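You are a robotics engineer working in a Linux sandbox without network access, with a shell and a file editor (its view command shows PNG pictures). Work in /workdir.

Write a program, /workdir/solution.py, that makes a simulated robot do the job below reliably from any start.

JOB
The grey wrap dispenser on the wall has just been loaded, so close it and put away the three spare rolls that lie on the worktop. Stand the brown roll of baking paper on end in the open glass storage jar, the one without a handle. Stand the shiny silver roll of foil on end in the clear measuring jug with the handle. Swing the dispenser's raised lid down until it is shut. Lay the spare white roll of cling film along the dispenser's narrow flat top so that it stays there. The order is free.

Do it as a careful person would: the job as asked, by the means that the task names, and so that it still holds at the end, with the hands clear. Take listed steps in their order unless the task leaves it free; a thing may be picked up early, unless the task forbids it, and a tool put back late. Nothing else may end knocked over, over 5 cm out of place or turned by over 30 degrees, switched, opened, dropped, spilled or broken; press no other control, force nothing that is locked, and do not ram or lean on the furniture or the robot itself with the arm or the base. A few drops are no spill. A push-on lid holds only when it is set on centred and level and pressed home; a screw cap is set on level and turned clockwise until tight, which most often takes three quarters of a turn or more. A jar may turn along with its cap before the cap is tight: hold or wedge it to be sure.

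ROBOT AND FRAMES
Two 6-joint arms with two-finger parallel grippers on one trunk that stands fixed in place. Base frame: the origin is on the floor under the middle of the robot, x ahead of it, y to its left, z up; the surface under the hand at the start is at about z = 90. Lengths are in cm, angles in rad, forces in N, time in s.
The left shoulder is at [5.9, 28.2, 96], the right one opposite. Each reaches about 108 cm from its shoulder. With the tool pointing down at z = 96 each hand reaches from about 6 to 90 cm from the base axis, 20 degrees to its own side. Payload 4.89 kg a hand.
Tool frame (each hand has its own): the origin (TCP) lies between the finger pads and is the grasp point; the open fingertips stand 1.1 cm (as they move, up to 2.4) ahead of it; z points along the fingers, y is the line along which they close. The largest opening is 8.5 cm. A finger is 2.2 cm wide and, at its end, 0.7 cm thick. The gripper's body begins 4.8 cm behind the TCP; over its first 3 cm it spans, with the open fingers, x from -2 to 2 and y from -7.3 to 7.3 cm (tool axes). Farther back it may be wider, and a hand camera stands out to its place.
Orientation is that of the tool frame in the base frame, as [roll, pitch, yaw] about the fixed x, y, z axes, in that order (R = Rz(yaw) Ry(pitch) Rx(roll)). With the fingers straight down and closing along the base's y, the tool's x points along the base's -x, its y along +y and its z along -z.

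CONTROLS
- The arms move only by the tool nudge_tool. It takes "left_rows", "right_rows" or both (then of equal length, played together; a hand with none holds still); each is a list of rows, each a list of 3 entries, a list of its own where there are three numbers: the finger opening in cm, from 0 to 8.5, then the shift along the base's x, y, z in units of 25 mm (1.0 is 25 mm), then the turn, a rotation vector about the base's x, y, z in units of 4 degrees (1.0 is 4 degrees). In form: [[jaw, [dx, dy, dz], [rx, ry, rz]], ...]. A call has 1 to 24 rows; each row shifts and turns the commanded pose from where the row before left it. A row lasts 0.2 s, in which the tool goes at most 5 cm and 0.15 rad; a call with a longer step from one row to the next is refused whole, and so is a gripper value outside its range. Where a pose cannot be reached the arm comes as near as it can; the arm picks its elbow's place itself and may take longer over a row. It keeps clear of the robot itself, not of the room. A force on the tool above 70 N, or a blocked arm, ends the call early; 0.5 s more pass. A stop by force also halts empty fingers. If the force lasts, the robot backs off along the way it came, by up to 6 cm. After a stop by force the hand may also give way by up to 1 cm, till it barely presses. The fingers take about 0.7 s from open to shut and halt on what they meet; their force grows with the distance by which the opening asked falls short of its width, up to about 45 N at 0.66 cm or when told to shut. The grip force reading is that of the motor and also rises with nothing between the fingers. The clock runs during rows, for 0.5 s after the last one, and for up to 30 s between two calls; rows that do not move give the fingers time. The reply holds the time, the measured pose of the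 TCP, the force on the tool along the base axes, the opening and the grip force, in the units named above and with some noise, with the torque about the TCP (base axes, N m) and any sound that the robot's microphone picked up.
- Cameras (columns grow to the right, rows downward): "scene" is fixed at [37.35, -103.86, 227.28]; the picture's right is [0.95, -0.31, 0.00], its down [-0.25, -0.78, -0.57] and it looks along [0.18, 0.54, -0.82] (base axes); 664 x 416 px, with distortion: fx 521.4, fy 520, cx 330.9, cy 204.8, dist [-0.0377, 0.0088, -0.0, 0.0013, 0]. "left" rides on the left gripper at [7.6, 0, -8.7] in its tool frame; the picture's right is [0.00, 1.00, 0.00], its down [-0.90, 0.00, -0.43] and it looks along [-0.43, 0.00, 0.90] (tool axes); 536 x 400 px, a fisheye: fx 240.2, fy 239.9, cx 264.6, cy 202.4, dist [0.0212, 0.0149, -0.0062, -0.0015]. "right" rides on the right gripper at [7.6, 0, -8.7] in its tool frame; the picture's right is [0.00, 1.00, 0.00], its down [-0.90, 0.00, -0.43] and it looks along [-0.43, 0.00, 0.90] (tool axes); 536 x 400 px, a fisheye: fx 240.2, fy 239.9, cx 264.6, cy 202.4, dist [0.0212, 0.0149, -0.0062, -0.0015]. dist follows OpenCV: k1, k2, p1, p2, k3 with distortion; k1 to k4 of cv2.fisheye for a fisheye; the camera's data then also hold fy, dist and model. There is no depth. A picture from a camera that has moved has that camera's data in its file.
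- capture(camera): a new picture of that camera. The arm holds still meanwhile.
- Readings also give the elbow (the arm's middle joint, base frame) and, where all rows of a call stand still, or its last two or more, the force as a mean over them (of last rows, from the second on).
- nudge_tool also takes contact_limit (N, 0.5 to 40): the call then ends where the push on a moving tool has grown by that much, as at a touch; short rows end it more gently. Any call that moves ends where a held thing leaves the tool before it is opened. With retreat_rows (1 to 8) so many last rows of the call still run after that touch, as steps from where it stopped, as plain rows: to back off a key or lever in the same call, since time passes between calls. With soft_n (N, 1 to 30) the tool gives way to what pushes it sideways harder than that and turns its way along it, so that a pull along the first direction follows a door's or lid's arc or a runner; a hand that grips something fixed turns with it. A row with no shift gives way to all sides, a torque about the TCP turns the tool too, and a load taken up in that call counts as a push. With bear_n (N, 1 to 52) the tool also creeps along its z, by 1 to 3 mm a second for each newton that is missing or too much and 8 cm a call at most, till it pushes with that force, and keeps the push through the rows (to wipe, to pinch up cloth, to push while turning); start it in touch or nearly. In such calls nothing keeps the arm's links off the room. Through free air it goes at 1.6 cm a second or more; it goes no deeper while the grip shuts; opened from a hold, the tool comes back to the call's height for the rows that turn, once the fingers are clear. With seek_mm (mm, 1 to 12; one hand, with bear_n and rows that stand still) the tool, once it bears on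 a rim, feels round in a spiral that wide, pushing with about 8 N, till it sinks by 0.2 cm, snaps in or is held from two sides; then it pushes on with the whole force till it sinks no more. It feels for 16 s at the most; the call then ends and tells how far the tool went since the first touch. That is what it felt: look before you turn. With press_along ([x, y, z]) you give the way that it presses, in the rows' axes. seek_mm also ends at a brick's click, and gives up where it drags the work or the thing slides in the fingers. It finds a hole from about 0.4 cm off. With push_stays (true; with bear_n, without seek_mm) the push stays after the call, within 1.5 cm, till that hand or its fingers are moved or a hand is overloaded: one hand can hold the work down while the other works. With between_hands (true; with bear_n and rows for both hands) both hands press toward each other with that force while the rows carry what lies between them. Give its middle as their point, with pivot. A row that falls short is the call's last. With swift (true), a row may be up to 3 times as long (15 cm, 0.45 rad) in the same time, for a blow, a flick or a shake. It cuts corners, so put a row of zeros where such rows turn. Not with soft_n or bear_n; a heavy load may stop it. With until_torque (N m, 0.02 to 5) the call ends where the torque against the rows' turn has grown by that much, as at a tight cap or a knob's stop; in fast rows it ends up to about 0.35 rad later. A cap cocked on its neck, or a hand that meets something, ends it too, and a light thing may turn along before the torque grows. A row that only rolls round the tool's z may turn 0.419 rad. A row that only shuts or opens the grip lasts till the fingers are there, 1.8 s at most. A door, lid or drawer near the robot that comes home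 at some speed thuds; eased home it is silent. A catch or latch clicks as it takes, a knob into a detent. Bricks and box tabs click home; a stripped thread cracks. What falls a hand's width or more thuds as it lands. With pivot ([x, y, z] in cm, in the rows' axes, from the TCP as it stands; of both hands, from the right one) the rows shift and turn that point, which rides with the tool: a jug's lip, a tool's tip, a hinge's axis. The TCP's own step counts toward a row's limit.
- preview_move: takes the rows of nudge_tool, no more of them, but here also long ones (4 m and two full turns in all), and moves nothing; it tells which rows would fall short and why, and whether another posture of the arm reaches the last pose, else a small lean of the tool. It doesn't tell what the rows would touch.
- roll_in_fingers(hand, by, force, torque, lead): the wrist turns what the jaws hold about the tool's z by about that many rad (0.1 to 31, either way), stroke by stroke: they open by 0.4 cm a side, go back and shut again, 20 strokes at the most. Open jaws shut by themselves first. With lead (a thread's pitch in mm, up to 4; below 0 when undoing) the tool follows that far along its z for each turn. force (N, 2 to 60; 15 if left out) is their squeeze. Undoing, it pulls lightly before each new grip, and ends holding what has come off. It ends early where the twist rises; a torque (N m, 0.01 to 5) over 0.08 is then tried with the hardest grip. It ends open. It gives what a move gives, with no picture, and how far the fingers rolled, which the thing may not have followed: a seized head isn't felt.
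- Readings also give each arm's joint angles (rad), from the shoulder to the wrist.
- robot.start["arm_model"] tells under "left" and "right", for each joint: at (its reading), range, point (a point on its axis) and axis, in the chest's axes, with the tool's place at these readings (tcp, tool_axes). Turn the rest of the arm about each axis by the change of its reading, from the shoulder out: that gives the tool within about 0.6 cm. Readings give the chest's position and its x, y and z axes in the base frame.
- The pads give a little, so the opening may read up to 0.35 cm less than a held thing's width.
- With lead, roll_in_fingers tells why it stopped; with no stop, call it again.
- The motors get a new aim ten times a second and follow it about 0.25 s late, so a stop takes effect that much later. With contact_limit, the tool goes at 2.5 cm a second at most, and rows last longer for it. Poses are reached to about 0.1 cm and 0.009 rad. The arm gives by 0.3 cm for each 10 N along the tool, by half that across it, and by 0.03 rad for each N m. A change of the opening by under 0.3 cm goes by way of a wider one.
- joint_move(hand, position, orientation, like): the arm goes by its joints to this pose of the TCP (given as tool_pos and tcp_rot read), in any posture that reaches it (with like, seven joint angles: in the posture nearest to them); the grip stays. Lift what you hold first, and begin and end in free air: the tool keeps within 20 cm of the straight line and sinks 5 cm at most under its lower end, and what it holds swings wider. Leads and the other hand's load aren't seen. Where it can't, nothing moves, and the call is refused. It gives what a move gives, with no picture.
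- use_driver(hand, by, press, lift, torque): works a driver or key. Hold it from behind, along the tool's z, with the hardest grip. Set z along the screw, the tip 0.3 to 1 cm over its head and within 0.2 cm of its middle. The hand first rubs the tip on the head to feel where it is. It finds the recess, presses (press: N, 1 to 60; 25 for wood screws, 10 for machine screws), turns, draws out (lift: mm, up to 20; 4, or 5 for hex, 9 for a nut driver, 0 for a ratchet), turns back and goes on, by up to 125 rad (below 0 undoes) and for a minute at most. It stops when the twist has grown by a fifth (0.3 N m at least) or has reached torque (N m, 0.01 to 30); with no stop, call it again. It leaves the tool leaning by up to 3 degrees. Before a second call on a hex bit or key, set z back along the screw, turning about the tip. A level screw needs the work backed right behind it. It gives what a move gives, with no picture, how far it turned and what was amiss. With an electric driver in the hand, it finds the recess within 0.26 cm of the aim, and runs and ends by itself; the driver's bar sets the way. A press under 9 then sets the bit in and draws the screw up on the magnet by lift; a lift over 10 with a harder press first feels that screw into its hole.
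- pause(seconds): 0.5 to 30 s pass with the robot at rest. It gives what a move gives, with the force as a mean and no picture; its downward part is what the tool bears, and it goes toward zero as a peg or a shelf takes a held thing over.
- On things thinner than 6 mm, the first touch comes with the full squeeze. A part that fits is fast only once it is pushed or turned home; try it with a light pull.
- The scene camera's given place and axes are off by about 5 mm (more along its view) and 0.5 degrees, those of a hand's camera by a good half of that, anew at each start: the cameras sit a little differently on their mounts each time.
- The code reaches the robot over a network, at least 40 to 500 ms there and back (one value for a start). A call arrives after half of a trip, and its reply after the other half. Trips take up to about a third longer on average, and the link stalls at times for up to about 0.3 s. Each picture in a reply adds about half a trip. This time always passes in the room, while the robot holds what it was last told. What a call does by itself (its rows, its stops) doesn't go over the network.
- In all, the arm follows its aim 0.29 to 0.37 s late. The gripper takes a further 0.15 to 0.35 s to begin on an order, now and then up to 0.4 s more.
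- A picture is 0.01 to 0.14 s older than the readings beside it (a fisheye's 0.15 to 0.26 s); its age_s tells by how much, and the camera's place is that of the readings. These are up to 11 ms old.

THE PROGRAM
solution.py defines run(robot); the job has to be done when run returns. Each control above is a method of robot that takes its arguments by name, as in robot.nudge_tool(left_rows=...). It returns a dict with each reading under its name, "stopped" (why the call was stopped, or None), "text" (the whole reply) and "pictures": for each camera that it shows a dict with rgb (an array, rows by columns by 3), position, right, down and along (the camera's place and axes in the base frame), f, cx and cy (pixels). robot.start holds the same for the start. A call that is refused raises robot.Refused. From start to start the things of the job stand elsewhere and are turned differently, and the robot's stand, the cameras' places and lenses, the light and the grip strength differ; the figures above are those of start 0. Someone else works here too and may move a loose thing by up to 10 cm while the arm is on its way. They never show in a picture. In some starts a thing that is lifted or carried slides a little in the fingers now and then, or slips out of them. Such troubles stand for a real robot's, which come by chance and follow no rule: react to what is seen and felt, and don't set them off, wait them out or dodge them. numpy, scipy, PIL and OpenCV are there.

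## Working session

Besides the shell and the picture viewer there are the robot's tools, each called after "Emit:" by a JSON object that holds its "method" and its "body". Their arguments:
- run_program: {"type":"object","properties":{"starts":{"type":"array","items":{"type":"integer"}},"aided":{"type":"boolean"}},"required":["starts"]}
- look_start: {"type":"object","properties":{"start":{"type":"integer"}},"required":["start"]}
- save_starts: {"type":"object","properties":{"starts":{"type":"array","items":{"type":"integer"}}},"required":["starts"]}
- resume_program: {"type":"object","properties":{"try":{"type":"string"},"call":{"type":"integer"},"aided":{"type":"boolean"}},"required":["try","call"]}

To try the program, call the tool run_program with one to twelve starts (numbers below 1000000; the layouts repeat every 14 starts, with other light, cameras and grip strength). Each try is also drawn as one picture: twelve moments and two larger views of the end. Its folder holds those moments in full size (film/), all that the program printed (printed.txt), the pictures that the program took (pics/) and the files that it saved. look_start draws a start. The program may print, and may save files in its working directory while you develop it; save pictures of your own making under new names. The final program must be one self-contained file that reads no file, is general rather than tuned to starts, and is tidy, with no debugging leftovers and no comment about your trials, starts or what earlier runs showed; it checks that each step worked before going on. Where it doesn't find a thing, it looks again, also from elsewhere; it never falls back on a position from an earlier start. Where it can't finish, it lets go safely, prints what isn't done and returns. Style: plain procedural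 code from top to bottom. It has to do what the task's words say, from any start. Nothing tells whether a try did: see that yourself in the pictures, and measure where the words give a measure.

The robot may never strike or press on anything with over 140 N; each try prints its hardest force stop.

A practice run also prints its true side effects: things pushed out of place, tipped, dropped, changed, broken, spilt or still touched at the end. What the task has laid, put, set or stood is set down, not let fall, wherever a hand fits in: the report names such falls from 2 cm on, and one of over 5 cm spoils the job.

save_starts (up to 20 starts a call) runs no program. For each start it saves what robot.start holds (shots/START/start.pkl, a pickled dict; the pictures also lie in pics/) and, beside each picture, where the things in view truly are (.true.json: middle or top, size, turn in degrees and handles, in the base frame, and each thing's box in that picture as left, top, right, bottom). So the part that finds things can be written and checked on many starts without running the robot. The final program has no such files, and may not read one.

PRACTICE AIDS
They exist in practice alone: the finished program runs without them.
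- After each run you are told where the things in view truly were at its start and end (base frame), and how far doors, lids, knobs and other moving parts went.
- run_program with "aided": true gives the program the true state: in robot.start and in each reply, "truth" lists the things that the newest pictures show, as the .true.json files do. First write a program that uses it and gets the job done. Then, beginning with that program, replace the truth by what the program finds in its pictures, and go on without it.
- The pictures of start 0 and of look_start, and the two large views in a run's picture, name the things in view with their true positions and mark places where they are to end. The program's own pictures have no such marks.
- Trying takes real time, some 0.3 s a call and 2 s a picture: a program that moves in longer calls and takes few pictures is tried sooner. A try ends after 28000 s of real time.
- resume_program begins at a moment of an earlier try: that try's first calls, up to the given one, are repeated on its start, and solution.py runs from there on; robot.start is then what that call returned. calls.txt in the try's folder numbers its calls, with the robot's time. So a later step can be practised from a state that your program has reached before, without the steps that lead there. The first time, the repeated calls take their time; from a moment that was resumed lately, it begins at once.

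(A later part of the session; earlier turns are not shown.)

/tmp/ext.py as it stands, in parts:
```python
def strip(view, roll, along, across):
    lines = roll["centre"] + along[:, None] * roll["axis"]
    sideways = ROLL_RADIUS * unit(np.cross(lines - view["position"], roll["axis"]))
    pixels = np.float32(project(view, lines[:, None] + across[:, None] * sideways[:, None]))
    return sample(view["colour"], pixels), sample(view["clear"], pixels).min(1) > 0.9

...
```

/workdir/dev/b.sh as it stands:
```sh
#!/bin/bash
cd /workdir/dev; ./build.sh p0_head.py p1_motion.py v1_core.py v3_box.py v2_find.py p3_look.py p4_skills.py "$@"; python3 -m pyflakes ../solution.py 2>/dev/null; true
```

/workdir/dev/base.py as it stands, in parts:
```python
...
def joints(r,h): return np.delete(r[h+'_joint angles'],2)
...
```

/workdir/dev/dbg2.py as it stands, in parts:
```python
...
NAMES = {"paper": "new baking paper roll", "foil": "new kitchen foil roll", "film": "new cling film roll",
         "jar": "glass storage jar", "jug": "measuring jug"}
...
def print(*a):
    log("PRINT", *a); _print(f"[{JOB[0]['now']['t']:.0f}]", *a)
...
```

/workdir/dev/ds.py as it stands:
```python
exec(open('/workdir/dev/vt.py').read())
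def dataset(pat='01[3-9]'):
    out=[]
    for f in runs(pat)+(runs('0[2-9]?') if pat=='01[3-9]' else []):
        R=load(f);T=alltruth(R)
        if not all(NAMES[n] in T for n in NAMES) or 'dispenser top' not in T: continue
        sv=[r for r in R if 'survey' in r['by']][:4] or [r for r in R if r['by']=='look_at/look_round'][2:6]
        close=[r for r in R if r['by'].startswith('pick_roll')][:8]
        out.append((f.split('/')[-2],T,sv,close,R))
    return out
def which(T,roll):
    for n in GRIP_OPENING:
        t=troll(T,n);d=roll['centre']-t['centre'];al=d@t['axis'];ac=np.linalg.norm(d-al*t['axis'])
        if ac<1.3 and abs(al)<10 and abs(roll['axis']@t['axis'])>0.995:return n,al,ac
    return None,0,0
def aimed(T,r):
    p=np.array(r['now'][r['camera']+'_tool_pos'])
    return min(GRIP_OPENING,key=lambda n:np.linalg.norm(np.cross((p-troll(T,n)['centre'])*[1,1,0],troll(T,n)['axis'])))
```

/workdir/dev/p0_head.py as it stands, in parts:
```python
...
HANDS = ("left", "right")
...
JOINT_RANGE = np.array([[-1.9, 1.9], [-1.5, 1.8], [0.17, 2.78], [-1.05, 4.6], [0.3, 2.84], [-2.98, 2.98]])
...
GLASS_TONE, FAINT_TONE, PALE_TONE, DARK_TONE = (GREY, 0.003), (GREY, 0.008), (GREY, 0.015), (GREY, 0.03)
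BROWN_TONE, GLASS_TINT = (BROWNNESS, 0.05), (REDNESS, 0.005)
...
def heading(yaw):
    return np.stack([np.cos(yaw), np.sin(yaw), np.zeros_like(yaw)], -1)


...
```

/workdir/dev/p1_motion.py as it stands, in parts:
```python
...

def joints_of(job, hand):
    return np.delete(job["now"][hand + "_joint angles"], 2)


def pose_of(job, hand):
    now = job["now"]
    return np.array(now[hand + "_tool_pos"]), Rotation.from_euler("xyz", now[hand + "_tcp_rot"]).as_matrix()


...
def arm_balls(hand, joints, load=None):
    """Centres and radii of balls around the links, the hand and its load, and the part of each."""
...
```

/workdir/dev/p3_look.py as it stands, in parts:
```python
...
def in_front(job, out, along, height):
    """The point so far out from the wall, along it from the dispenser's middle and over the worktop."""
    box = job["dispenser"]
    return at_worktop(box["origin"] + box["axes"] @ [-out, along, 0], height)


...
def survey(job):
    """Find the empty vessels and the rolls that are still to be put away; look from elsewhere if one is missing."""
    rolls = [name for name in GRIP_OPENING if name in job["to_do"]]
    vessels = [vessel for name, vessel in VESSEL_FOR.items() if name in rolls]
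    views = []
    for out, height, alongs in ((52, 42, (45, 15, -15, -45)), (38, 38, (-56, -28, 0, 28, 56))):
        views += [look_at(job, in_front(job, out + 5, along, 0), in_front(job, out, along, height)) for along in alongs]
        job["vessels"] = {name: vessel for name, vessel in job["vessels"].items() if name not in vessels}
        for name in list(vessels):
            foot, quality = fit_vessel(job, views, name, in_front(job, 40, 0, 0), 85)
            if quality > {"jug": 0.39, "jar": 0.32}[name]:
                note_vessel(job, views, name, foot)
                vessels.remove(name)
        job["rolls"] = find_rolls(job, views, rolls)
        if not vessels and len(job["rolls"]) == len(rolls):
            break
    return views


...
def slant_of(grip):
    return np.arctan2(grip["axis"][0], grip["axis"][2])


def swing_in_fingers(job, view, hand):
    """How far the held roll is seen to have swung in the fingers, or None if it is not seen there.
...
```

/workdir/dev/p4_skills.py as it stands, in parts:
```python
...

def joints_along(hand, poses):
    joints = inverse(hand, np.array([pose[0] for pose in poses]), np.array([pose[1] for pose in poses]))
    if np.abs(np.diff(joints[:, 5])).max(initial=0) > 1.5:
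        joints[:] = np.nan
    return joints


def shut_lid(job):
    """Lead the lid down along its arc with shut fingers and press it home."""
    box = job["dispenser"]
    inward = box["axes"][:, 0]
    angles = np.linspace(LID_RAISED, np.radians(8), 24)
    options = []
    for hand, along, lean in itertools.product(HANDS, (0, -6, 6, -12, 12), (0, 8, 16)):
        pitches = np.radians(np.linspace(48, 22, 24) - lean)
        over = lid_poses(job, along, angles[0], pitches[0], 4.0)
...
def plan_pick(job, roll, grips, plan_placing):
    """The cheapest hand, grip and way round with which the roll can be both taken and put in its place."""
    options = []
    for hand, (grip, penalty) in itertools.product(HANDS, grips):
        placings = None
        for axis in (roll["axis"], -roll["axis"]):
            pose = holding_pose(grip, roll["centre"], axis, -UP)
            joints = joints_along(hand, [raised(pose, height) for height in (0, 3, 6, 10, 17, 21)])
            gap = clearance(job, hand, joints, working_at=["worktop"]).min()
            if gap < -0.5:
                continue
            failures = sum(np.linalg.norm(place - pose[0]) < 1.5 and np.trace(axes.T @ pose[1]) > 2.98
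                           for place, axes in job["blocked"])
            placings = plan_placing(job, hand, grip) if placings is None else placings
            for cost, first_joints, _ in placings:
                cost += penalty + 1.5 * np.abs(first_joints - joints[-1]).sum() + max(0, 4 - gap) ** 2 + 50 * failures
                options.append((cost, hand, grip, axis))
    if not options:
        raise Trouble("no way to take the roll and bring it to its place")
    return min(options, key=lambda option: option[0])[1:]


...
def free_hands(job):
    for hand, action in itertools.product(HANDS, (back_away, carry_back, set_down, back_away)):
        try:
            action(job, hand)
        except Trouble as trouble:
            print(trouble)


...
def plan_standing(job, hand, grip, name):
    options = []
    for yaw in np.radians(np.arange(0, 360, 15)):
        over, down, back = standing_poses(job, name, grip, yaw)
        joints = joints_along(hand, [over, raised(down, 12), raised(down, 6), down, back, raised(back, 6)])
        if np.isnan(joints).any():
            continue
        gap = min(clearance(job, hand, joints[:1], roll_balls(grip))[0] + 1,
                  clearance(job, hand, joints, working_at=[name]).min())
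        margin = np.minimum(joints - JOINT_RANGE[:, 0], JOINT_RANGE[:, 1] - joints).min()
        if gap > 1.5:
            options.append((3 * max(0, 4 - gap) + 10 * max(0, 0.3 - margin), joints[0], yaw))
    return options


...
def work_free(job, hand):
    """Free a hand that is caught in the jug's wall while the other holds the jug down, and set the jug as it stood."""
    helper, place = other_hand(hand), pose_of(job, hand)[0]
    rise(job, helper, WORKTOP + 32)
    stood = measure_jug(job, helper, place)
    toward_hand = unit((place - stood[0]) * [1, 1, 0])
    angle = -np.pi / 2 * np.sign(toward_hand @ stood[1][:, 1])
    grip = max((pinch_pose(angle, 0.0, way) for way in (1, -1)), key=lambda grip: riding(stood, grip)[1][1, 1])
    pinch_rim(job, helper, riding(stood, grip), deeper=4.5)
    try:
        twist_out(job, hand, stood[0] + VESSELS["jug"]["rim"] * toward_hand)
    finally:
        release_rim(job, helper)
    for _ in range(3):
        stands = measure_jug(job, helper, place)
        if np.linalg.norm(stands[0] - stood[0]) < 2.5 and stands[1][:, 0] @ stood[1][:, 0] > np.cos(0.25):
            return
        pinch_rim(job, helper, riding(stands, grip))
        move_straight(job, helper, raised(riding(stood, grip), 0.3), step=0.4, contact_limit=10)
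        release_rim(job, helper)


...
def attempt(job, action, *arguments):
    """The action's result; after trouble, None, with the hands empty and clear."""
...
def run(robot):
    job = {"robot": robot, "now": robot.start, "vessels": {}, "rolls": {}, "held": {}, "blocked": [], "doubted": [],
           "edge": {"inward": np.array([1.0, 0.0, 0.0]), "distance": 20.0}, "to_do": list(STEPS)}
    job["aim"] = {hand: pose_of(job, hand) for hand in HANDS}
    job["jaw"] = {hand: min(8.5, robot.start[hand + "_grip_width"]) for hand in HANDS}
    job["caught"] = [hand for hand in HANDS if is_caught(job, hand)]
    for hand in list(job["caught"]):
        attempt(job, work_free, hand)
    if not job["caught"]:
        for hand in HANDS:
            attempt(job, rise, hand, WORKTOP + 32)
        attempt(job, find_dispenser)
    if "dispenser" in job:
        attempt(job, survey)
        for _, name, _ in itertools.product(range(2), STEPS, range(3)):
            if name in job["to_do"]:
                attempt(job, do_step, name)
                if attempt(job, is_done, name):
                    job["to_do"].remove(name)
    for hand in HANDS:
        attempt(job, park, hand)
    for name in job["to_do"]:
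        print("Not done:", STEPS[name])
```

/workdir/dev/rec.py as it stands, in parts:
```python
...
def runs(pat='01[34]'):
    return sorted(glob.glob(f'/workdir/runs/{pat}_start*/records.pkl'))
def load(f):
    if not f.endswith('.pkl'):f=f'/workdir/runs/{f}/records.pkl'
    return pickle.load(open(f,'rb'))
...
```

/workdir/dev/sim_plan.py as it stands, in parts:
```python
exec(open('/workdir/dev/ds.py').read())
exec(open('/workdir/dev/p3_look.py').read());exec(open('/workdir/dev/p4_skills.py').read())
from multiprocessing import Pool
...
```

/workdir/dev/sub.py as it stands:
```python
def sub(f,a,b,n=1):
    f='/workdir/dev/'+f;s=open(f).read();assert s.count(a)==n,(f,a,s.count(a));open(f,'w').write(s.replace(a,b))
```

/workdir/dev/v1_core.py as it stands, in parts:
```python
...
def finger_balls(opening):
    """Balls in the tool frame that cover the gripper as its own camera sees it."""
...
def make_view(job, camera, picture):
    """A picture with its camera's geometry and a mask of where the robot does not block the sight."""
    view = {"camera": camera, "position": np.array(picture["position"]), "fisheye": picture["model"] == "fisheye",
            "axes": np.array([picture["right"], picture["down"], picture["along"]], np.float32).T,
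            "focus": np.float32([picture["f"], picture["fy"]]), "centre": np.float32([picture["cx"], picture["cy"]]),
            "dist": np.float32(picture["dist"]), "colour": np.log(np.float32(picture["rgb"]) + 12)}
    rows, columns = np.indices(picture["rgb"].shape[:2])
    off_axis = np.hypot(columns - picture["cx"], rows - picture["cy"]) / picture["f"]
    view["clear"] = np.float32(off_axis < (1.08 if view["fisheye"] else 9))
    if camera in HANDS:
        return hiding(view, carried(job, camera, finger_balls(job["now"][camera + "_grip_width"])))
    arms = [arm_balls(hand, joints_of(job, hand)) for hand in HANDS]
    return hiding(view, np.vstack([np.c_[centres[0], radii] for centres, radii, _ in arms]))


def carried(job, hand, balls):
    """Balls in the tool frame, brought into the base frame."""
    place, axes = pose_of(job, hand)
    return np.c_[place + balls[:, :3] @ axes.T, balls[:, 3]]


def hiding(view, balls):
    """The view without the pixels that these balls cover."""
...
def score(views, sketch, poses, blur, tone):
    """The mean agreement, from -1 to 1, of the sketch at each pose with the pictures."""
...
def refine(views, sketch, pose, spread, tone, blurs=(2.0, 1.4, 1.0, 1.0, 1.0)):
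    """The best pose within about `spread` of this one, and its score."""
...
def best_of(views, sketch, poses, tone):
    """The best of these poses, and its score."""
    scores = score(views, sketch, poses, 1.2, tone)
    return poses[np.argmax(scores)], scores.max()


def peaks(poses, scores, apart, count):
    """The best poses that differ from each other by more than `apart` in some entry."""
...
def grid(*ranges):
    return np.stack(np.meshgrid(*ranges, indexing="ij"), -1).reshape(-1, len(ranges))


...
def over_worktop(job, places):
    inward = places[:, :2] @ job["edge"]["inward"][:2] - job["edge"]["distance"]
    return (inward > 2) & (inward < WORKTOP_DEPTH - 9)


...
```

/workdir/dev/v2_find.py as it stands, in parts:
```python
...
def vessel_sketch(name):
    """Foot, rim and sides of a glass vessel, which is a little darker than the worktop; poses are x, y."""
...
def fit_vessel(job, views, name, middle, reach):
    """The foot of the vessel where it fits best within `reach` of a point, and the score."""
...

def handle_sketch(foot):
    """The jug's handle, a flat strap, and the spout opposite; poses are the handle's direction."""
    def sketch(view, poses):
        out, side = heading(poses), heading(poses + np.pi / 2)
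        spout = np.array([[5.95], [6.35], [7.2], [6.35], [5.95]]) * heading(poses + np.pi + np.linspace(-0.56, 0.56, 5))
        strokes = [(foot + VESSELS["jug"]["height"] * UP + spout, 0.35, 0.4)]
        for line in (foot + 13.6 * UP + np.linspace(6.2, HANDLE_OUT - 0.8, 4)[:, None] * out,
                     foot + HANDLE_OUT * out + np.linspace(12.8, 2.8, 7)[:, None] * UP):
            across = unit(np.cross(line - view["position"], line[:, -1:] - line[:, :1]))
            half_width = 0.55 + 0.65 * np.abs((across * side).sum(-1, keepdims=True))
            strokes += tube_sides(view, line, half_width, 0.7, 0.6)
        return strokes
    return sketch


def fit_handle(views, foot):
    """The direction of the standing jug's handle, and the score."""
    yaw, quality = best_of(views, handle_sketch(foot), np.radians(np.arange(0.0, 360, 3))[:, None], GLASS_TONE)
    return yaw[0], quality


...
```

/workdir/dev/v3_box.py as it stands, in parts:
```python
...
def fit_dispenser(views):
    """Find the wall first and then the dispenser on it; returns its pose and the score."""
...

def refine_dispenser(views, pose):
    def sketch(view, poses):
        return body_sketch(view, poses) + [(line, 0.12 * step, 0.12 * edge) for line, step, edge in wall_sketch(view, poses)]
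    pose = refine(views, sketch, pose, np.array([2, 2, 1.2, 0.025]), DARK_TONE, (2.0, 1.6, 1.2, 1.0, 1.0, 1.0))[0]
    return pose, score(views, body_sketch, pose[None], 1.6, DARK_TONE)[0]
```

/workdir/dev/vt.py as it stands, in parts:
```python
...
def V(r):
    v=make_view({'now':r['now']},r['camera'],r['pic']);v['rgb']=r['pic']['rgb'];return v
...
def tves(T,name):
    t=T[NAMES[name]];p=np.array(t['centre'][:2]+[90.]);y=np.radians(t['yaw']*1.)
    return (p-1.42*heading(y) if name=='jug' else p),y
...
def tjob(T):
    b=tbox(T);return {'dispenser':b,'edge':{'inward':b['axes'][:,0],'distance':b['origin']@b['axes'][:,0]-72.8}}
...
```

View /tmp/m.png

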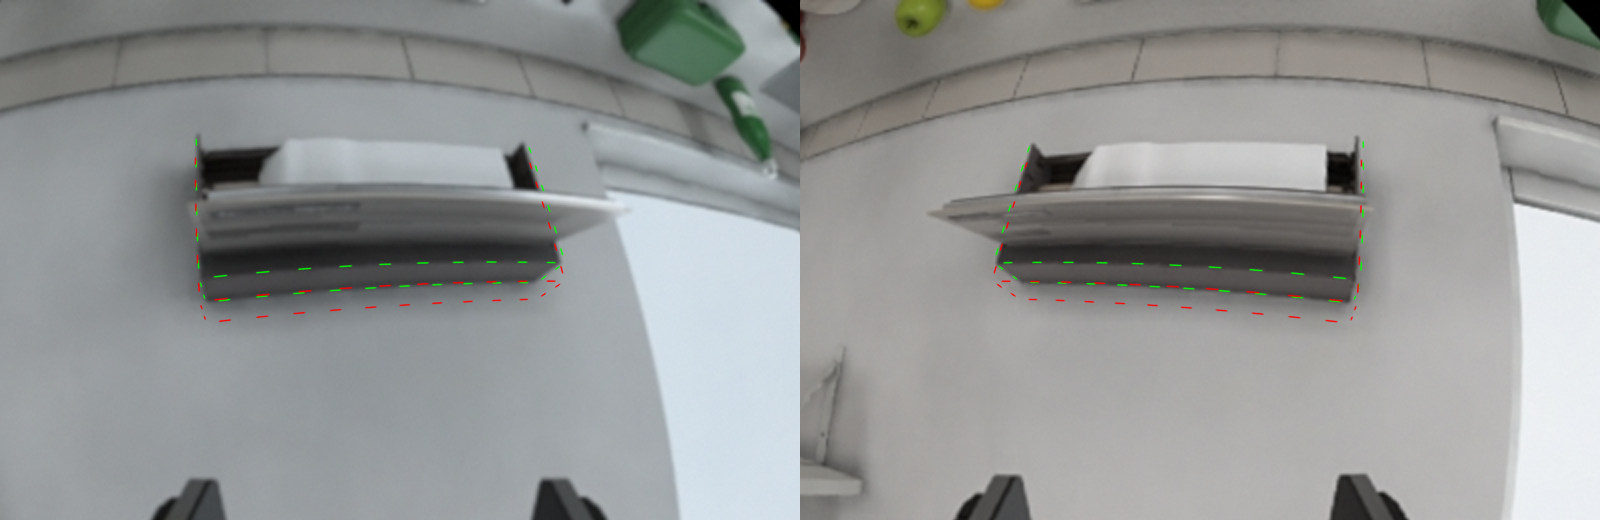

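```bash
cd /workdir/dev; python3 - <<'E'
from sub import sub
sub('v3_box.py','''def refine_dispenser(views, pose):
''','''def refine_dispenser(views, pose):
    """Refine from several heights, since the front and rear edges of the top are easily mixed up."""
''')
sub('v3_box.py','''    pose = refine(views, sketch, pose, np.array([2, 2, 1.2, 0.025]), DARK_TONE, (2.0, 1.6, 1.2, 1.0, 1.0, 1.0))[0]
    return pose, score(views, body_sketch, pose[None], 1.6, DARK_TONE)[0]
''','''    fits = [refine(views, sketch, pose + [0, 0, higher, 0], np.array([2, 2, 1.2, 0.025]), DARK_TONE,
                   (2.0, 1.6, 1.2, 1.0, 1.0, 1.0)) for higher in (0, -2, 2)]
    pose = max(fits, key=lambda fit: fit[1])[0]
    return pose, score(views, body_sketch, pose[None], 1.6, DARK_TONE)[0]
''')
sub('v1_core.py','''    if camera in HANDS:
        return hiding(view, carried(job, camera, finger_balls(job["now"][camera + "_grip_width"])))
    arms = [arm_balls(hand, joints_of(job, hand)) for hand in HANDS]
    return hiding(view, np.vstack([np.c_[centres[0], radii] for centres, radii, _ in arms]))
''','''    arms = [arm_balls(hand, joints_of(job, hand)) for hand in HANDS if hand != camera]
    balls = [np.c_[centres[0], radii] for centres, radii, _ in arms]
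    if camera in HANDS:
        balls.append(carried(job, camera, finger_balls(job["now"][camera + "_grip_width"])))
    return hiding(view, np.vstack(balls))
''')
sub('p4_skills.py','''    for hand, action in itertools.product(HANDS, (back_away, carry_back, set_down, back_away)):
''','''    hands = [hand for hand in HANDS if hand not in job["caught"]]
    for hand, action in itertools.product(hands, (back_away, carry_back, set_down, back_away)):
''')
sub('p4_skills.py','''    angle = -np.pi / 2 * np.sign(toward_hand @ stood[1][:, 1])
''','''    angle = min(np.radians([45, 90, 135, -45, -90, -135]), key=lambda angle: stood[1] @ heading(angle) @ toward_hand)
''')
sub('p4_skills.py','''    for hand in list(job["caught"]):
        attempt(job, work_free, hand)
''','''    for hand in 2 * HANDS:
        if hand in job["caught"]:
            attempt(job, work_free, hand)
''')
E
cat > /tmp/s.py <<'E'
import sys;sys.path.insert(0,'/workdir/dev')
exec(open('/workdir/dev/ds.py').read())
R=load('040_start203')
far=[V(r) for r in R[:3]];p,q=fit_dispenser(far);print(p.round(2),q,refine_dispenser([V(r) for r in R[3:5]],np.array([106.26,-4.25,133.82,0.01])))
for run in ['040_start213','039_start31','039_start45']:
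    R=load(run);vs=[V(r) for r in R[:3]]
    job={"vessels":{},"edge": {"inward": np.array([1.0, 0.0, 0.0]), "distance": 20.0}}
    foot,q=fit_vessel(job,vs,'jug',np.array([33.7,28.2,96]),18)
    a=np.radians(np.arange(0.,360,3))[:,None];s=score(vs,handle_sketch(foot),a,1.2,GLASS_TONE)
    print(run,foot.round(1),round(q,2),[(np.degrees(p[0]).round(),s[int(round(np.degrees(p[0])/3))].round(2)) for p in peaks(a,s,0.3,4)])
E
python3 /tmp/s.py; for s in 205 208; do grep -B14 -A3 "no room" ../runs/040_start$s/log.txt | sed -E 's/ +/ /g' | grep -v rolls | cut -c1-100; done
```

```text
[ 1.0626e+02 -4.2500e+00  1.3382e+02  1.0000e-02] 0.6385695911034889 (array([ 1.05526400e+02, -4.37951546e+00,  1.31824928e+02,  7.85612337e-03]), np.float64(0.7707505862416469))
040_start213 [33.6 18.7 90. ] 0.4 [(np.float64(0.0), np.float64(0.18)), (np.float64(99.0), np.float64(0.17)), (np.float64(21.0), np.float64(0.13)), (np.float64(195.0), np.float64(0.13))]
039_start31 [33.8 19.3 90. ] 0.43 [(np.float64(0.0), np.float64(0.26)), (np.float64(357.0), np.float64(0.19)), (np.float64(96.0), np.float64(0.17)), (np.float64(189.0), np.float64(0.11))]
039_start45 [34.1 18.8 90. ] 0.42 [(np.float64(0.0), np.float64(0.32)), (np.float64(357.0), np.float64(0.24)), (np.float64(102.0), np.float64(0.14)), (np.float64(21.0), np.float64(0.13))]
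56 best handle_sketch [4.4] 0.32
56 handle -108.0 None
56 vessel jar 85 [49.66 70.14] 0.55
92 left [ 90.6 41. 119.7] w 0.0 F 31.1 [0.6, 0.2, 0.4] heard: click
94 left [ 91.2 41.1 119.7] w 0.0 F 30.6 [-0.4, -0.2, -0.2] stopped in row 7 (left hand): the force o
94 box [9.9990e+01 4.1160e+01 1.3198e+02 1.0000e-02]
100 PIC 9 left look_at/look_at_dispenser
100 best lid_sketch [0.03] 0.57
100 DONE? lid True
100 pick left 90.0 0.0
110 PIC 10 left pick_roll/lay_film
110 PRINT no room for the hand at the film roll
110 DONE? film False
110 pick left 90.0 0.0
120 PIC 11 left pick_roll/lay_film
59 best handle_sketch [0.63] 0.24
59 handle 36.0 None
59 vessel jar 85 [41.59 74.28] 0.57
96 left [ 90.2 40.5 119.3] w 0.0 F 19.3 [0.9, -0.3, -0.1] heard: click
99 left [ 91.2 40.5 119.4] w 0.0 F 19.2 [-0.3, 0.2, -0.1] stopped in row 10 (left hand): the force o
99 box [1.0001e+02 4.0630e+01 1.3175e+02 1.0000e-02]
105 PIC 9 left look_at/look_at_dispenser
105 best lid_sketch [0.07] 0.59
105 DONE? lid True
105 pick left 90.0 0.0
115 PIC 10 left pick_roll/lay_film
115 PRINT no room for the hand at the film roll
115 DONE? film False
115 pick left 90.0 0.0
126 PIC 11 left pick_roll/lay_film
```

```bash
cd /workdir/dev; cat > /tmp/s.py <<'E'
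import sys;sys.path.insert(0,'/workdir/dev')
exec(open('/workdir/dev/ds.py').read())
for run in ['040_start205','040_start208']:
    R=load(run);print([np.round(r['now']['left_joint angles'],2).tolist() for r in R[10:12]])
a=np.radians(np.arange(0.,360,3))[:,None]
def margins(vs,foot,yaw):
    out=[]
    g,t=(score(vs,handle_sketch(foot),a,b,tn) for b,tn in ((1.2,GLASS_TONE),(1.5,GLASS_TINT)))
    near=np.cos(a[:,0]-yaw)>np.cos(0.2)
    return ' '.join(f"{s[near].max():.2f}/{s[~near].max():.2f}" for s in (g,t,(g+t)/2))
for run in ['040_start213','039_start31','039_start45']:
    R=load(run);vs=[V(r) for r in R[:3]]
    print(run,margins(vs,np.array([33.8,19,90.]),0))
for tag,T,sv,close,R in dataset('01[5-9]'):
    foot,y=tves(T,'jug');vs=[V(r) for r in sv]
    if tag.endswith('start3') or tag.endswith('t11'):continue
    f,q=fit_vessel(dict(tjob(T),vessels={}),vs,'jug',foot,1.5)
    print(tag,margins(vs,f,y),end=' | ')
E
python3 /tmp/s.py
```

```text
[[-0.17, 0.22, 0.0, 1.44, 1.67, 1.57, 2.97], [-0.16, 0.22, 0.0, 1.44, 1.66, 1.57, -0.15]]
[[-0.16, 0.21, 0.0, 1.45, 1.67, 1.57, 2.97], [-0.16, 0.22, 0.0, 1.45, 1.66, 1.57, -0.16]]
040_start213 0.17/0.18 0.17/0.05 0.16/0.11
039_start31 0.25/0.17 0.17/0.07 0.21/0.12
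039_start45 0.30/0.15 0.21/0.09 0.25/0.09
015_start0 0.37/0.20 0.19/0.08 0.28/0.14 | 015_start8 0.26/0.11 0.16/0.05 0.21/0.08 | 016_start1 0.17/0.13 0.20/0.06 0.18/0.09 | 016_start10 0.35/0.10 0.18/0.06 0.27/0.07 | 016_start13 0.39/0.15 0.19/0.06 0.29/0.09 | 016_start2 0.13/0.15 0.16/0.06 0.15/0.08 | 016_start4 0.35/0.11 0.18/0.06 0.26/0.08 | 016_start6 0.31/0.09 0.19/0.05 0.25/0.06 | 016_start7 0.36/0.14 0.16/0.09 0.26/0.10 | 016_start9 0.32/0.12 0.19/0.07 0.25/0.09 | 018_start118 0.36/0.10 0.16/0.05 0.26/0.06 | 018_start119 0.29/0.11 0.15/0.09 0.22/0.08 | 019_start118 0.36/0.09 0.17/0.05 0.26/0.06 | 019_start119 0.31/0.11 0.15/0.09 0.23/0.08 | 019_start140 0.31/0.22 0.18/0.08 0.24/0.15 | 019_start141 0.20/0.12 0.17/0.06 0.18/0.07 | 019_start142 0.14/0.11 0.13/0.08 0.13/0.07 | 019_start144 0.35/0.10 0.18/0.08 0.27/0.08 | 019_start149 0.31/0.11 0.17/0.07 0.24/0.09 | 
```

```bash
cd /workdir/dev; python3 - <<'E'
from sub import sub
sub('v2_find.py','''    yaw, quality = best_of(views, handle_sketch(foot), np.radians(np.arange(0.0, 360, 3))[:, None], GLASS_TONE)
    return yaw[0], quality
''','''    yaws, sketch = np.radians(np.arange(0.0, 360, 3))[:, None], handle_sketch(foot)
    scores = 0.5 * score(views, sketch, yaws, 1.2, GLASS_TONE) + score(views, sketch, yaws, 1.5, GLASS_TINT)
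    return yaws[np.argmax(scores), 0], scores.max()
''')
sub('p4_skills.py','''def shut_lid(job):''','''def strain(joints):
    """A cost for coming near the end of a joint's range."""
    return 10 * max(0, 0.3 - np.minimum(joints - JOINT_RANGE[:, 0], JOINT_RANGE[:, 1] - joints).min())


def shut_lid(job):''')
sub('p4_skills.py','''        margin = np.minimum(joints - JOINT_RANGE[:, 0], JOINT_RANGE[:, 1] - joints).min()
''','')
sub('p4_skills.py','10 * max(0, 0.3 - margin), joints[0], yaw))','strain(joints), joints[0], yaw))')
sub('p4_skills.py','''                cost += penalty + 1.5 * np.abs(first_joints - joints[-1]).sum() + max(0, 4 - gap) ** 2 + 50 * failures
                options.append((cost, hand, grip, axis))
''','''                cost += penalty + 1.5 * np.abs(first_joints - joints[-1]).sum() + 2 * strain(joints)
                options.append((cost + max(0, 4 - gap) ** 2 + 50 * failures, hand, grip, axis))
''')
# move the two joint helpers to the kinematics part
s=open('p4_skills.py').read()
a=s.index('def joints_along');b=s.index('def shut_lid')
blk=s[a:b];open('p4_skills.py','w').write(s[:a]+s[b:])
sub('p1_motion.py','def joints_of(job, hand):',blk+'def joints_of(job, hand):')
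E
cat sim_plan.py | head -30; for s in 204 208 205 212; do echo == $s; grep -E -B3 -A2 "slipped|not where" ../runs/040_start$s/log.txt | sed -E 's/ +/ /g' | cut -c1-150; done;  grep -E "vessel j.. 85" ../runs/040_start*/log.txt | sed -E 's/.*start//; s/.log.txt:[0-9]+ +vessel//; s/85 \[.*\]//' | paste -s
```

```text
exec(open('/workdir/dev/ds.py').read())
exec(open('/workdir/dev/p3_look.py').read());exec(open('/workdir/dev/p4_skills.py').read())
from multiprocessing import Pool
import collections
STANDS=[(95,-34.3,0),(100,-29.3,0),(95,15.8,0),(95,35.8,0),(95,20.8,0),(105,-4.3,0),(100,40.8,0),(84.3,92.5,45),(105,-34.3,0)]
def scene(i,dmin=8.3,dmax=13):
    rng=np.random.default_rng(i);x,y,a=STANDS[i%len(STANDS)];job={'vessels':{},'rolls':{},'held':{},'blocked':[]}
    note_dispenser(job,np.array([x,y,132,np.radians(a)]));job['dispenser']['lid']=0;A=job['dispenser']['axes']
    for n,(o,al) in dict(paper=(54,7.3),foil=(50,-13.7),film=(34,-2.7)).items():
        job['rolls'][n]={'centre':in_front(job,o,al,ROLL_RADIUS),'axis':A[:,0]}
    job['vessels']['jar']={'foot':in_front(job,54-rng.uniform(-13,8),7.3+rng.uniform(dmin-0.5,dmax),0)}
    d=rng.uniform(dmin,dmax)
    while 1:
        h=heading(np.array(rng.uniform(0,6.3)))
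        if d-10*(h@A[:,1])>dmin-4.5:break
    job['vessels']['jug']={'foot':in_front(job,50-rng.uniform(-17,4),-13.7-d,0),'handle':h}
    return as_if_parked(job)
def one(i):
    job=scene(i,*map(float,sys.argv[2:]));o=[]
    for n,v in VESSEL_FOR.items():
        try:
            h,g,ax=plan_pick(job,job['rolls'][n],standing_grips(n),lambda *c:plan_standing(*c,v))[:3]
            o.append((n,round(np.degrees(np.arctan2(g['axis'][0],g['axis'][2]))),round(float(g['centre']@g['axis']),1)))
        except Trouble:
            o.append((n,'FAIL',i))
        job['vessels'][v]['filled']=7.0
    return o
if __name__=='__main__':
    t=time.time()
    with Pool(2) as p:res=sum(p.map(one,range(int(sys.argv[1]))),[])
== 204
200 slant 34.0
202 left [ 39.1 5. 126.7] w 3.39 F 6.1 [-0.1, 1.1, -2.5] 
203 left [ 39.1 5. 126.7] w 3.28 F 0.1 [0.4, 0.2, -0.6] stopped in row 1 (left hand): the held thing left the tool; the commanded p heard: thud
203 PRINT the foil roll slipped out of the fingers
210 PIC 17 left look_at/roll_stands_in
210 best roll_sketch [0. 0.93 0. 0. ] 0.43
== 208
199 rolls | [49.9 26.9] q0.68 s0.56 | [49.8 26.9] q0.68 s0.56 | [49.9 26.9] q0.68 s0.56
212 left [ 53.6 26.5 109.1] w 3.32 F 4.6 [0.3, 0.1, -1.7] stopped in row 12 (left hand): the held thing left the tool; the commanded 
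214 left [ 53.5 27. 113.8] w 3.32 F 0.1 [-0.1, 0.0, 0.1] 
214 PRINT the foil roll slipped out of the fingers
218 PIC 16 left look_at/roll_stands_in
218 best roll_sketch [ 0.93 2.8 -1.6 2.4 ] 0.19
== 205
176 pick left 42.0 3.8
184 PIC 14 left pick_roll/stand_roll
184 rolls | [50. 27.4] q0.66 s0.59 | [50. 27.4] q0.66 s0.59 | [52. 27.4] q0.53 s0.57
184 PRINT the foil roll is not where it was seen
189 PIC 15 left look_at/roll_stands_in
189 best roll_sketch [-1.87 2.8 -0.8 3.2 ] 0.24
== 212
200 jug  0.6	200 jar  0.47	202 jug  0.61	202 jar  0.59	203 jug  0.46	203 jar  0.35	204 jug  0.69	204 jar  0.49	205 jug  0.54	205 jar  0.55	205 jug  0.55	205 jar  0.54	206 jug  0.6	206 jar  0.53	208 jug  0.59	208 jar  0.57	208 jug  0.6	208 jar  0.57	209 jug  0.65	209 jar  0.54	210 jug  0.55	210 jar  0.46	211 jug  0.65	211 jar  0.46	212 jug  0.38	212 jar  0.52	212 jug  0.42
```

```bash
cd /workdir/runs; grep -h -c "" 040_start200/log.txt; for d in 019* 03[2-8]* 040*; do f=$d/log.txt; [ -f $f ] && grep -E "left the tool" $f | sed -E "s/ +/ /g; s/^/$d /; s/stopped in//; s/\(.*the commanded( p)?//" | cut -c1-120; done; echo; awk '$1>=183 && $1<=204' 040_start204/log.txt | sed -E 's/ +/ /g' | grep -v -E "vessel|handle" | cut -c1-100; for d in 040*; do awk '/pick (left|right)/{n++} n==2 && / w /{printf "%s/%s ", $(NF>0?0:0) ~ /x/ ? "" : "", ""; }' $d/log.txt >/dev/null; echo -n "${d#040_start}: "; grep -E " w 3\.[2-6]" $d/log.txt | sed -E 's/.* w ([0-9.]+) F ([0-9.]+).*/\1\/\2/' | uniq -w3 | head -7 | paste -s -d' '; done
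```

```text
104
019_start149 222 left [ 48.8 27.7 126.8] w 3.32 F 0.1 [0.0, 0.4, 0.6]  row 1  
033_start17 308 left [ 34.2 20.6 126.7] w 3.56 F 1.6 [-0.9, -1.2, -0.3]  row 1  heard: thud
036_start53 419 left [ 42.9 -15.7 116.2] w 4.85 F 0.1 [0.2, 0.2, -0.2]  row 22  
040_start200 185 left [ 37.6 -7.9 117.1] w 3.38 F 2.9 [0.3, 0.6, -0.9]  row 22  
040_start204 203 left [ 39.1 5. 126.7] w 3.28 F 0.1 [0.4, 0.2, -0.6]  row 1  heard: thud
040_start208 212 left [ 53.6 26.5 109.1] w 3.32 F 4.6 [0.3, 0.1, -1.7]  row 12  
040_start208 331 left [ 36.6 -6.2 109.8] w 3.37 F 2.7 [0.2, -0.1, -1.9]  row 9  

188 left [ 48.6 22. 114. ] w 3.48 F 8.4 [0.5, -0.4, -1.1] 
188 placing 3.67
194 left [ 43. 22. 126.7] w 3.44 F 7.7 [-0.7, -0.2, -1.4] 
195 PIC 15 left look_into/stand_roll
195 swing -0.12
195 slant 35.0
195 placing 3.4
199 left [ 39.1 4.9 126.6] w 3.44 F 7.3 [0.0, 0.0, -0.4] 
200 PIC 16 left lower_into/stand_roll
200 swing -0.02
200 slant 34.0
202 left [ 39.1 5. 126.7] w 3.39 F 6.1 [-0.1, 1.1, -2.5] 
203 left [ 39.1 5. 126.7] w 3.28 F 0.1 [0.4, 0.2, -0.6] stopped in row 1 (left hand): the held thing
203 PRINT the foil roll slipped out of the fingers
200: 3.41/22.0 3.38/2.9 3.61/15.8 3.57/16.0
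202: 3.38/27.2 3.5/9.7 3.4/7.6 3.3/4.9 3.61/22.0
203: 3.5/5.7 3.6/15.4
204: 3.4/25.8 3.39/6.1 3.28/0.1 3.59/17.6
205: 3.37/37.4 3.49/12.5 3.61/22.9
206: 3.32/39.1 3.47/7.1 3.61/24.6
208: 3.41/25.4 3.32/4.6 3.49/6.7 3.37/2.7 3.61/15.8
209: 3.42/14.8 3.52/4.0
210: 3.38/17.1 3.53/4.7 3.49/5.9 3.55/11.0
211: 3.4/20.2 3.61/13.2
212: 3.42/19.4 3.37/3.0 3.61/16.0 3.56/15.3
213: 
```

```bash
cd /workdir/dev; cat > /tmp/s.py <<'E'
import sys;sys.path.insert(0,'/workdir/dev')
exec(open('/workdir/dev/ds.py').read());exec(open('/workdir/dev/p3_look.py').read())
for f in runs('019')+runs('03[2-8]'):
    try:R=load(f)
    except Exception:continue
    out=[]
    for r in R:
        h=r['camera']
        if h in r['held'] and r['held'][h]['name']=='foil':
            job={'now':r['now'],'held':r['held']};v=V(r);g=r['held'][h]
            s=swing_in_fingers(job,v,h)
            t=[t for t in (r['seen'] or []) if t['name']==NAMES[g['name']]]
            if s is None or not t:continue
            p,A=pose_of(job,h);c=(np.array(t[0]['centre'])-p)@A;sl=slant_of(g)+s
            ax=np.array([np.sin(sl),0,np.cos(sl)]);n=np.array([-ax[2],0,ax[0]])
            out.append(f"t{r['now']['t']:.0f} s{np.degrees(sl):.0f} o{c@ax:.1f} d{c@n:.1f} in{2.3*np.sin(sl)+1.1*abs(np.cos(sl))-c@n:.1f} {r['now'][h+'_grip_width']}/{r['now'][h+'_finger_force']}")
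    if out:print(f.split('/')[-2],' | '.join(out[:5]))
E
python3 /tmp/s.py
```

```text
019_start118 t183 s38 o6.9 d1.0 in1.2 3.51/9.9 | t187 s38 o6.8 d1.1 in1.2 3.51/9.7 | t195 s38 o6.9 d1.1 in1.2 3.51/9.4
019_start119 t198 s80 o-0.7 d2.3 in0.2 3.5/5.5 | t203 s80 o-0.7 d2.3 in0.2 3.5/6.1 | t211 s79 o-0.7 d2.3 in0.2 3.5/6.4 | t218 s87 o-1.0 d2.1 in0.2 3.5/5.8 | t223 s94 o-1.2 d2.1 in0.3 3.5/6.0
019_start140 t317 s41 o2.1 d1.2 in1.2 3.5/9.6 | t322 s41 o2.1 d1.1 in1.2 3.5/9.6 | t331 s41 o2.1 d1.2 in1.2 3.5/10.1 | t339 s41 o2.1 d1.1 in1.2 3.5/9.4 | t344 s41 o2.1 d1.1 in1.2 3.5/9.6
019_start141 t254 s42 o1.3 d1.1 in1.2 3.5/7.1 | t258 s42 o1.4 d1.1 in1.3 3.5/7.5 | t268 s41 o1.0 d1.1 in1.2 3.42/7.0 | t272 s41 o1.0 d1.1 in1.3 3.42/7.1 | t280 s41 o1.1 d1.1 in1.2 3.42/7.0
019_start142 t259 s40 o2.0 d1.1 in1.2 3.49/5.0 | t263 s42 o2.0 d1.2 in1.2 3.49/5.3 | t270 s40 o2.1 d1.1 in1.2 3.49/5.8
019_start144 t243 s38 o7.5 d1.1 in1.2 3.49/5.9 | t247 s39 o7.4 d1.2 in1.1 3.49/5.4 | t254 s39 o7.5 d1.2 in1.1 3.49/6.2
019_start149 t304 s36 o2.1 d1.2 in1.0 3.48/9.4 | t308 s36 o2.2 d1.2 in1.1 3.48/9.4 | t315 s37 o2.2 d1.2 in1.0 3.48/9.5
032_start26 t181 s39 o3.8 d0.9 in1.4 3.47/6.2 | t184 s39 o3.8 d0.9 in1.4 3.47/6.5 | t192 s39 o3.7 d1.0 in1.3 3.47/7.0
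033_start17 t302 s34 o3.8 d1.3 in0.9 3.5/5.5 | t307 s35 o4.0 d1.5 in0.8 3.27/19.9
033_start25 t435 s37 o3.8 d1.0 in1.2 3.47/5.9 | t439 s38 o3.7 d1.1 in1.2 3.47/5.7 | t447 s38 o3.8 d1.1 in1.1 3.47/5.5
034_start39 t399 s34 o5.3 d0.8 in1.4 3.45/6.8 | t403 s34 o5.2 d0.9 in1.3 3.45/7.1 | t410 s34 o5.2 d0.8 in1.4 3.45/6.7
036_start53 t388 s36 o4.6 d1.0 in1.2 3.49/9.9 | t392 s37 o4.6 d1.1 in1.2 3.49/9.5 | t401 s48 o4.3 d1.3 in1.1 3.49/9.7 | t407 s36 o4.6 d1.0 in1.2 3.49/10.0 | t412 s37 o4.6 d1.1 in1.1 3.49/9.8
037_start11 t404 s36 o4.0 d0.9 in1.3 3.48/8.9
038_start3 t301 s37 o3.5 d1.0 in1.2 3.53/9.1 | t306 s37 o3.4 d1.0 in1.2 3.53/9.5 | t314 s37 o3.4 d1.1 in1.2 3.53/9.8
038_start45 t290 s36 o3.6 d1.0 in1.2 3.46/5.8 | t294 s36 o3.6 d1.0 in1.2 3.46/6.8 | t301 s36 o3.6 d1.0 in1.2 3.46/6.0
```

```bash
cd /workdir/dev; cat > /tmp/s.py <<'E'
import sys;sys.path.insert(0,'/workdir/dev')
exec(open('/workdir/dev/ds.py').read());exec(open('/workdir/dev/p3_look.py').read())
from multiprocessing import Pool
def outline(name):
    sk=vessel_sketch(name)
    def sketch(view,poses):
        st=sk(view,poses)[:4]
        return [(l,s,0.0) for l,s,e in st]
    return sketch
def one(f):
    R=load(f);sv=[r for r in R if 'survey' in r['by']][:4]
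    later=[r for r in R if len(r['job']['vessels'] or {})==2]
    if len(sv)<4 or not later or 'start11' in f: return ''
    job=dict(sv[0]['job'],vessels={});vs=[V(r) for r in sv];out=f.split('/')[-2]
    for name in ('jug','jar'):
        true=later[0]['job']['vessels'][name]['foot']
        steps=np.arange(-85,85.1,0.9);places=in_front(job,40,0,0)[:2]+grid(steps,steps)
        places=places[over_worktop(job,places)]
        if name=='jar':places=places[np.linalg.norm(places-later[0]['job']['vessels']['jug']['foot'][:2],axis=1)>8]
        sk=vessel_sketch(name)
        st=peaks(places,score(vs,sk,places,1.6,GLASS_TONE),3.0,8)
        fits=[refine(vs,sk,s,1.2,GLASS_TONE) for s in st]
        xy=np.array([p for p,q in fits]);q=np.array([q for p,q in fits]);t=score(vs,outline(name),xy,2.0,GLASS_TINT)
        ok=np.linalg.norm(xy-true[:2],axis=1)<3
        far=np.linalg.norm(xy-true[:2],axis=1)>6
        m=lambda a,w:a[w].max() if w.any() else 0
        out+=f" | {name} {m(q,ok):.2f}/{m(q,far):.2f} t{m(t,ok):.2f}/{m(t,far):.2f} s{m(q+0.5*t,ok):.2f}/{m(q+0.5*t,far):.2f}"
    return out
if __name__=='__main__':
    with Pool(2) as p:
        for o in p.map(one,runs('019')+runs('040')+runs('016')):
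            if o:print(o)
E
time python3 /tmp/s.py
```

```text
019_start140 | jug 0.60/0.31 t0.33/0.04 s0.77/0.30 | jar 0.54/0.18 t-0.02/0.03 s0.52/0.20
019_start141 | jug 0.55/0.25 t0.29/0.06 s0.70/0.28 | jar 0.49/0.16 t0.06/0.03 s0.52/0.17
019_start142 | jug 0.51/0.34 t0.21/0.06 s0.61/0.31 | jar 0.56/0.18 t-0.08/0.03 s0.51/0.18
019_start144 | jug 0.65/0.22 t0.30/0.07 s0.79/0.26 | jar 0.44/0.16 t0.10/0.01 s0.49/0.16
019_start149 | jug 0.61/0.32 t0.33/0.06 s0.77/0.28 | jar 0.52/0.19 t-0.08/0.02 s0.48/0.18
040_start200 | jug 0.60/0.27 t0.25/0.06 s0.73/0.30 | jar 0.47/0.16 t0.09/0.04 s0.52/0.17
040_start202 | jug 0.61/0.31 t0.31/0.06 s0.76/0.32 | jar 0.59/0.18 t0.00/0.02 s0.59/0.18
040_start203 | jug 0.46/0.20 t0.17/0.04 s0.54/0.21 | jar 0.35/0.18 t0.03/0.03 s0.37/0.18
040_start204 | jug 0.69/0.20 t0.30/0.04 s0.84/0.22 | jar 0.49/0.17 t0.04/0.01 s0.51/0.16
040_start205 | jug 0.54/0.30 t0.33/0.07 s0.70/0.33 | jar 0.55/0.19 t0.07/0.01 s0.59/0.17
040_start206 | jug 0.60/0.24 t0.31/0.04 s0.75/0.26 | jar 0.53/0.25 t-0.19/0.05 s0.44/0.27
040_start208 | jug 0.59/0.27 t0.27/0.07 s0.73/0.28 | jar 0.57/0.17 t0.04/0.05 s0.59/0.18
040_start209 | jug 0.65/0.27 t0.25/0.04 s0.77/0.23 | jar 0.54/0.19 t-0.16/0.02 s0.47/0.18
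040_start210 | jug 0.55/0.29 t0.28/0.06 s0.69/0.32 | jar 0.46/0.19 t0.10/0.06 s0.51/0.21
040_start211 | jug 0.65/0.31 t0.32/0.07 s0.81/0.34 | jar 0.46/0.19 t0.10/0.03 s0.51/0.21
040_start212 | jug 0.38/0.24 t0.19/0.07 s0.48/0.23 | jar 0.52/0.19 t-0.01/0.05 s0.52/0.20
016_start1 | jug 0.57/0.30 t0.30/0.07 s0.72/0.30 | jar 0.44/0.18 t-0.01/0.05 s0.44/0.21
016_start10 | jug 0.67/0.23 t0.34/0.08 s0.84/0.27 | jar 0.50/0.23 t0.03/0.07 s0.51/0.24
016_start13 | jug 0.67/0.23 t0.28/0.04 s0.81/0.24 | jar 0.55/0.15 t0.03/0.04 s0.56/0.16
016_start2 | jug 0.52/0.35 t0.26/0.05 s0.65/0.34 | jar 0.63/0.17 t-0.02/0.02 s0.62/0.18
016_start4 | jug 0.61/0.26 t0.26/0.05 s0.74/0.28 | jar 0.47/0.17 t0.05/0.06 s0.49/0.18
016_start6 | jug 0.46/0.35 t0.30/0.05 s0.61/0.32 | jar 0.60/0.19 t-0.09/0.01 s0.56/0.16
016_start7 | jug 0.61/0.26 t0.26/0.05 s0.73/0.29 | jar 0.38/0.18 t0.06/0.04 s0.41/0.18
016_start9 | jug 0.54/0.28 t0.33/0.06 s0.70/0.31 | jar 0.50/0.18 t0.06/0.05 s0.53/0.17
real	0m50.329s
user	1m30.331s
sys	0m7.553s
```

```bash
cd /workdir/dev; python3 - <<'E'
from sub import sub
sub('v2_find.py','''def handle_sketch(foot):''','''def jug_tint(views, foot):
    """How clearly the outline of a jug that stands here is greener than what lies around it."""
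    def outline(view, poses):
        return [(lines, step, 0.0) for lines, step, _ in vessel_sketch("jug")(view, poses)[:4]]
    return score(views, outline, foot[None, :2], 2.0, GLASS_TINT)[0]


def handle_sketch(foot):''')
sub('p3_look.py','''            if quality > {"jug": 0.39, "jar": 0.32}[name]:
''','''            if quality > (0.3 if name == "jar" else 0.48 - jug_tint(views, foot)):
''')
E
cat > /tmp/s.py <<'E'
import sys;sys.path.insert(0,'/workdir/dev')
exec(open('/workdir/dev/ds.py').read());exec(open('/workdir/dev/p3_look.py').read())
for run in ['035_start53','034_start39','033_start25','037_start11','040_start212']:
    R=load(run);sv=[r for r in R if 'survey' in r['by']][:9]
    job=dict(sv[0]['job'],vessels={});o=run
    for n in (4,9):
        vs=[V(r) for r in sv[:n]]
        foot,q=fit_vessel(job,vs,'jug',in_front(job,40,0,0),85)
        o+=f" | {foot[:2].round()} {q:.2f} {jug_tint(vs,foot):.2f}"
        foot,q=fit_vessel(job,vs,'jug',np.array([47,-10,90.]),10)
        o+=f" ({q:.2f} {jug_tint(vs,foot):.2f})"
        foot,q=fit_vessel(job,vs,'jar',np.array([47,-10,90.]),10)
        o+=f" jar {q:.2f}"
    print(o)
E
python3 /tmp/s.py
```

```text
035_start53 | [32. 49.] 0.30 0.01 (0.12 -0.03) jar 0.09 | [32. 49.] 0.31 0.03 (0.10 -0.01) jar 0.13
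034_start39 | [32. 49.] 0.29 0.03 (0.12 -0.01) jar 0.12 | [32. 49.] 0.26 0.06 (0.11 -0.02) jar 0.14
033_start25 | [32. 50.] 0.29 0.05 (0.10 -0.06) jar 0.10 | [32. 49.] 0.27 0.05 (0.08 0.11) jar 0.14
037_start11 | [32. 50.] 0.24 0.01 (0.17 -0.00) jar 0.11 | [32. 49.] 0.23 0.04 (0.13 -0.02) jar 0.08
040_start212 | [ 29. -16.] 0.38 0.19 (0.11 0.00) jar 0.12 | [ 29. -16.] 0.42 0.25 (0.13 0.01) jar 0.10
```

```bash
cd /workdir/runs; for d in 040_start2{00,02,04,05,06,08,09,10,11,12}; do echo -n "${d#040_start}: "; grep -E -B3 "DONE\? .* True" $d/log.txt | grep -E "best (lid|roll)_sk|vessel" | sed -E 's/.*best lid_sketch \[(.*)\] /lid\1:/; s/.*best roll_sketch.*\] /r/; s/.*vessel.*\] /v/' | paste -s -d' ' | tr '\n' ' '; echo -n " again:"; grep -E "vessel j.. 1.5" $d/log.txt | awk '{print $NF}' | sort -n | head -3 | paste -s -d' '; done; cd ../dev; ./b.sh; python3 - <<'E'
import ast,re
s=open('/workdir/solution.py').read();t=ast.parse(s)
names=[n.name for n in t.body if isinstance(n,(ast.FunctionDef,ast.ClassDef))]
for n in t.body:
    if isinstance(n,ast.Assign):
        names+=[x.id for tg in n.targets for x in ast.walk(tg) if isinstance(x,ast.Name)]
print([n for n in names if len(re.findall(r'\b'+n+r'\b',s))<2], max(map(len,s.splitlines())), sum(len(l)>120 for l in s.splitlines()))
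for f in ast.walk(t):
    if isinstance(f,ast.FunctionDef):
        used={x.id for x in ast.walk(f) if isinstance(x,ast.Name) and isinstance(x.ctx,ast.Load)}
        st={x.id for x in ast.walk(f) if isinstance(x,ast.Name) and isinstance(x.ctx,ast.Store)}|{a.arg for a in f.args.args}
        if st-used-{'_'}:print(f.name,st-used-{'_'})
for i,l in enumerate(s.splitlines()):
    if len(l)>120:print(i+1,len(l),l.strip()[:60])
E
```

```text
200: lid0.1:0.58 r0.56 r0.42 v0.54 r0.63 v0.37  again:0.37 0.39 0.41
202: lid0.1:0.59 r0.58 r0.46 v0.59 r0.59 v0.53  again:0.34 0.43 0.45
204: lid0.03:0.55 r0.56 r0.43 v0.57 r0.56 v0.54  again:0.38 0.41 0.43
205: lid0.03:0.57 r0.57 r0.41 v0.67 r0.58 v0.54  again:0.48 0.51 0.52
206: lid0.1:0.6 r0.55 r0.44 v0.49 r0.64 v0.36  again:0.36 0.38 0.42
208: lid0.07:0.59 r0.55 r0.47 v0.53 r0.64 v0.49  again:0.44 0.44 0.45
209: lid0.07:0.59 r0.55 r0.43 v0.58 r0.59 v0.49  again:0.49 0.5 0.54
210: lid0.03:0.59 r0.58 r0.5 v0.63 r0.62 v0.47  again:0.37 0.39 0.41
211: lid0.03:0.49 r0.51 r0.44 v0.62 r0.55 v0.4  again:0.32 0.35 0.37
212: lid0.:0.54 r0.54 r0.42 v0.45 r0.56 v0.45  again:0.39 0.4 0.41
1570 ../solution.py
['run'] 126 6
wall_sketch {'view'}
sketch {'view'}
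464 121 doubled = cv2.GaussianBlur(np.dstack([right ** 2 - down ** 2
601 126 lines += [hinge + np.linspace(2, LID_LENGTH, 7)[:, None] * a
622 125 return body_sketch(view, poses) + [(line, 0.12 * step, 0.12 
790 122 pixels = np.float32(project(view, middles[:, None] + np.aran
1026 121 poses = grid(np.radians(np.arange(10, 115)) - slant_of(grip)
1440 126 for hand, angle, lean, way in itertools.product(HANDS, (-75,
```

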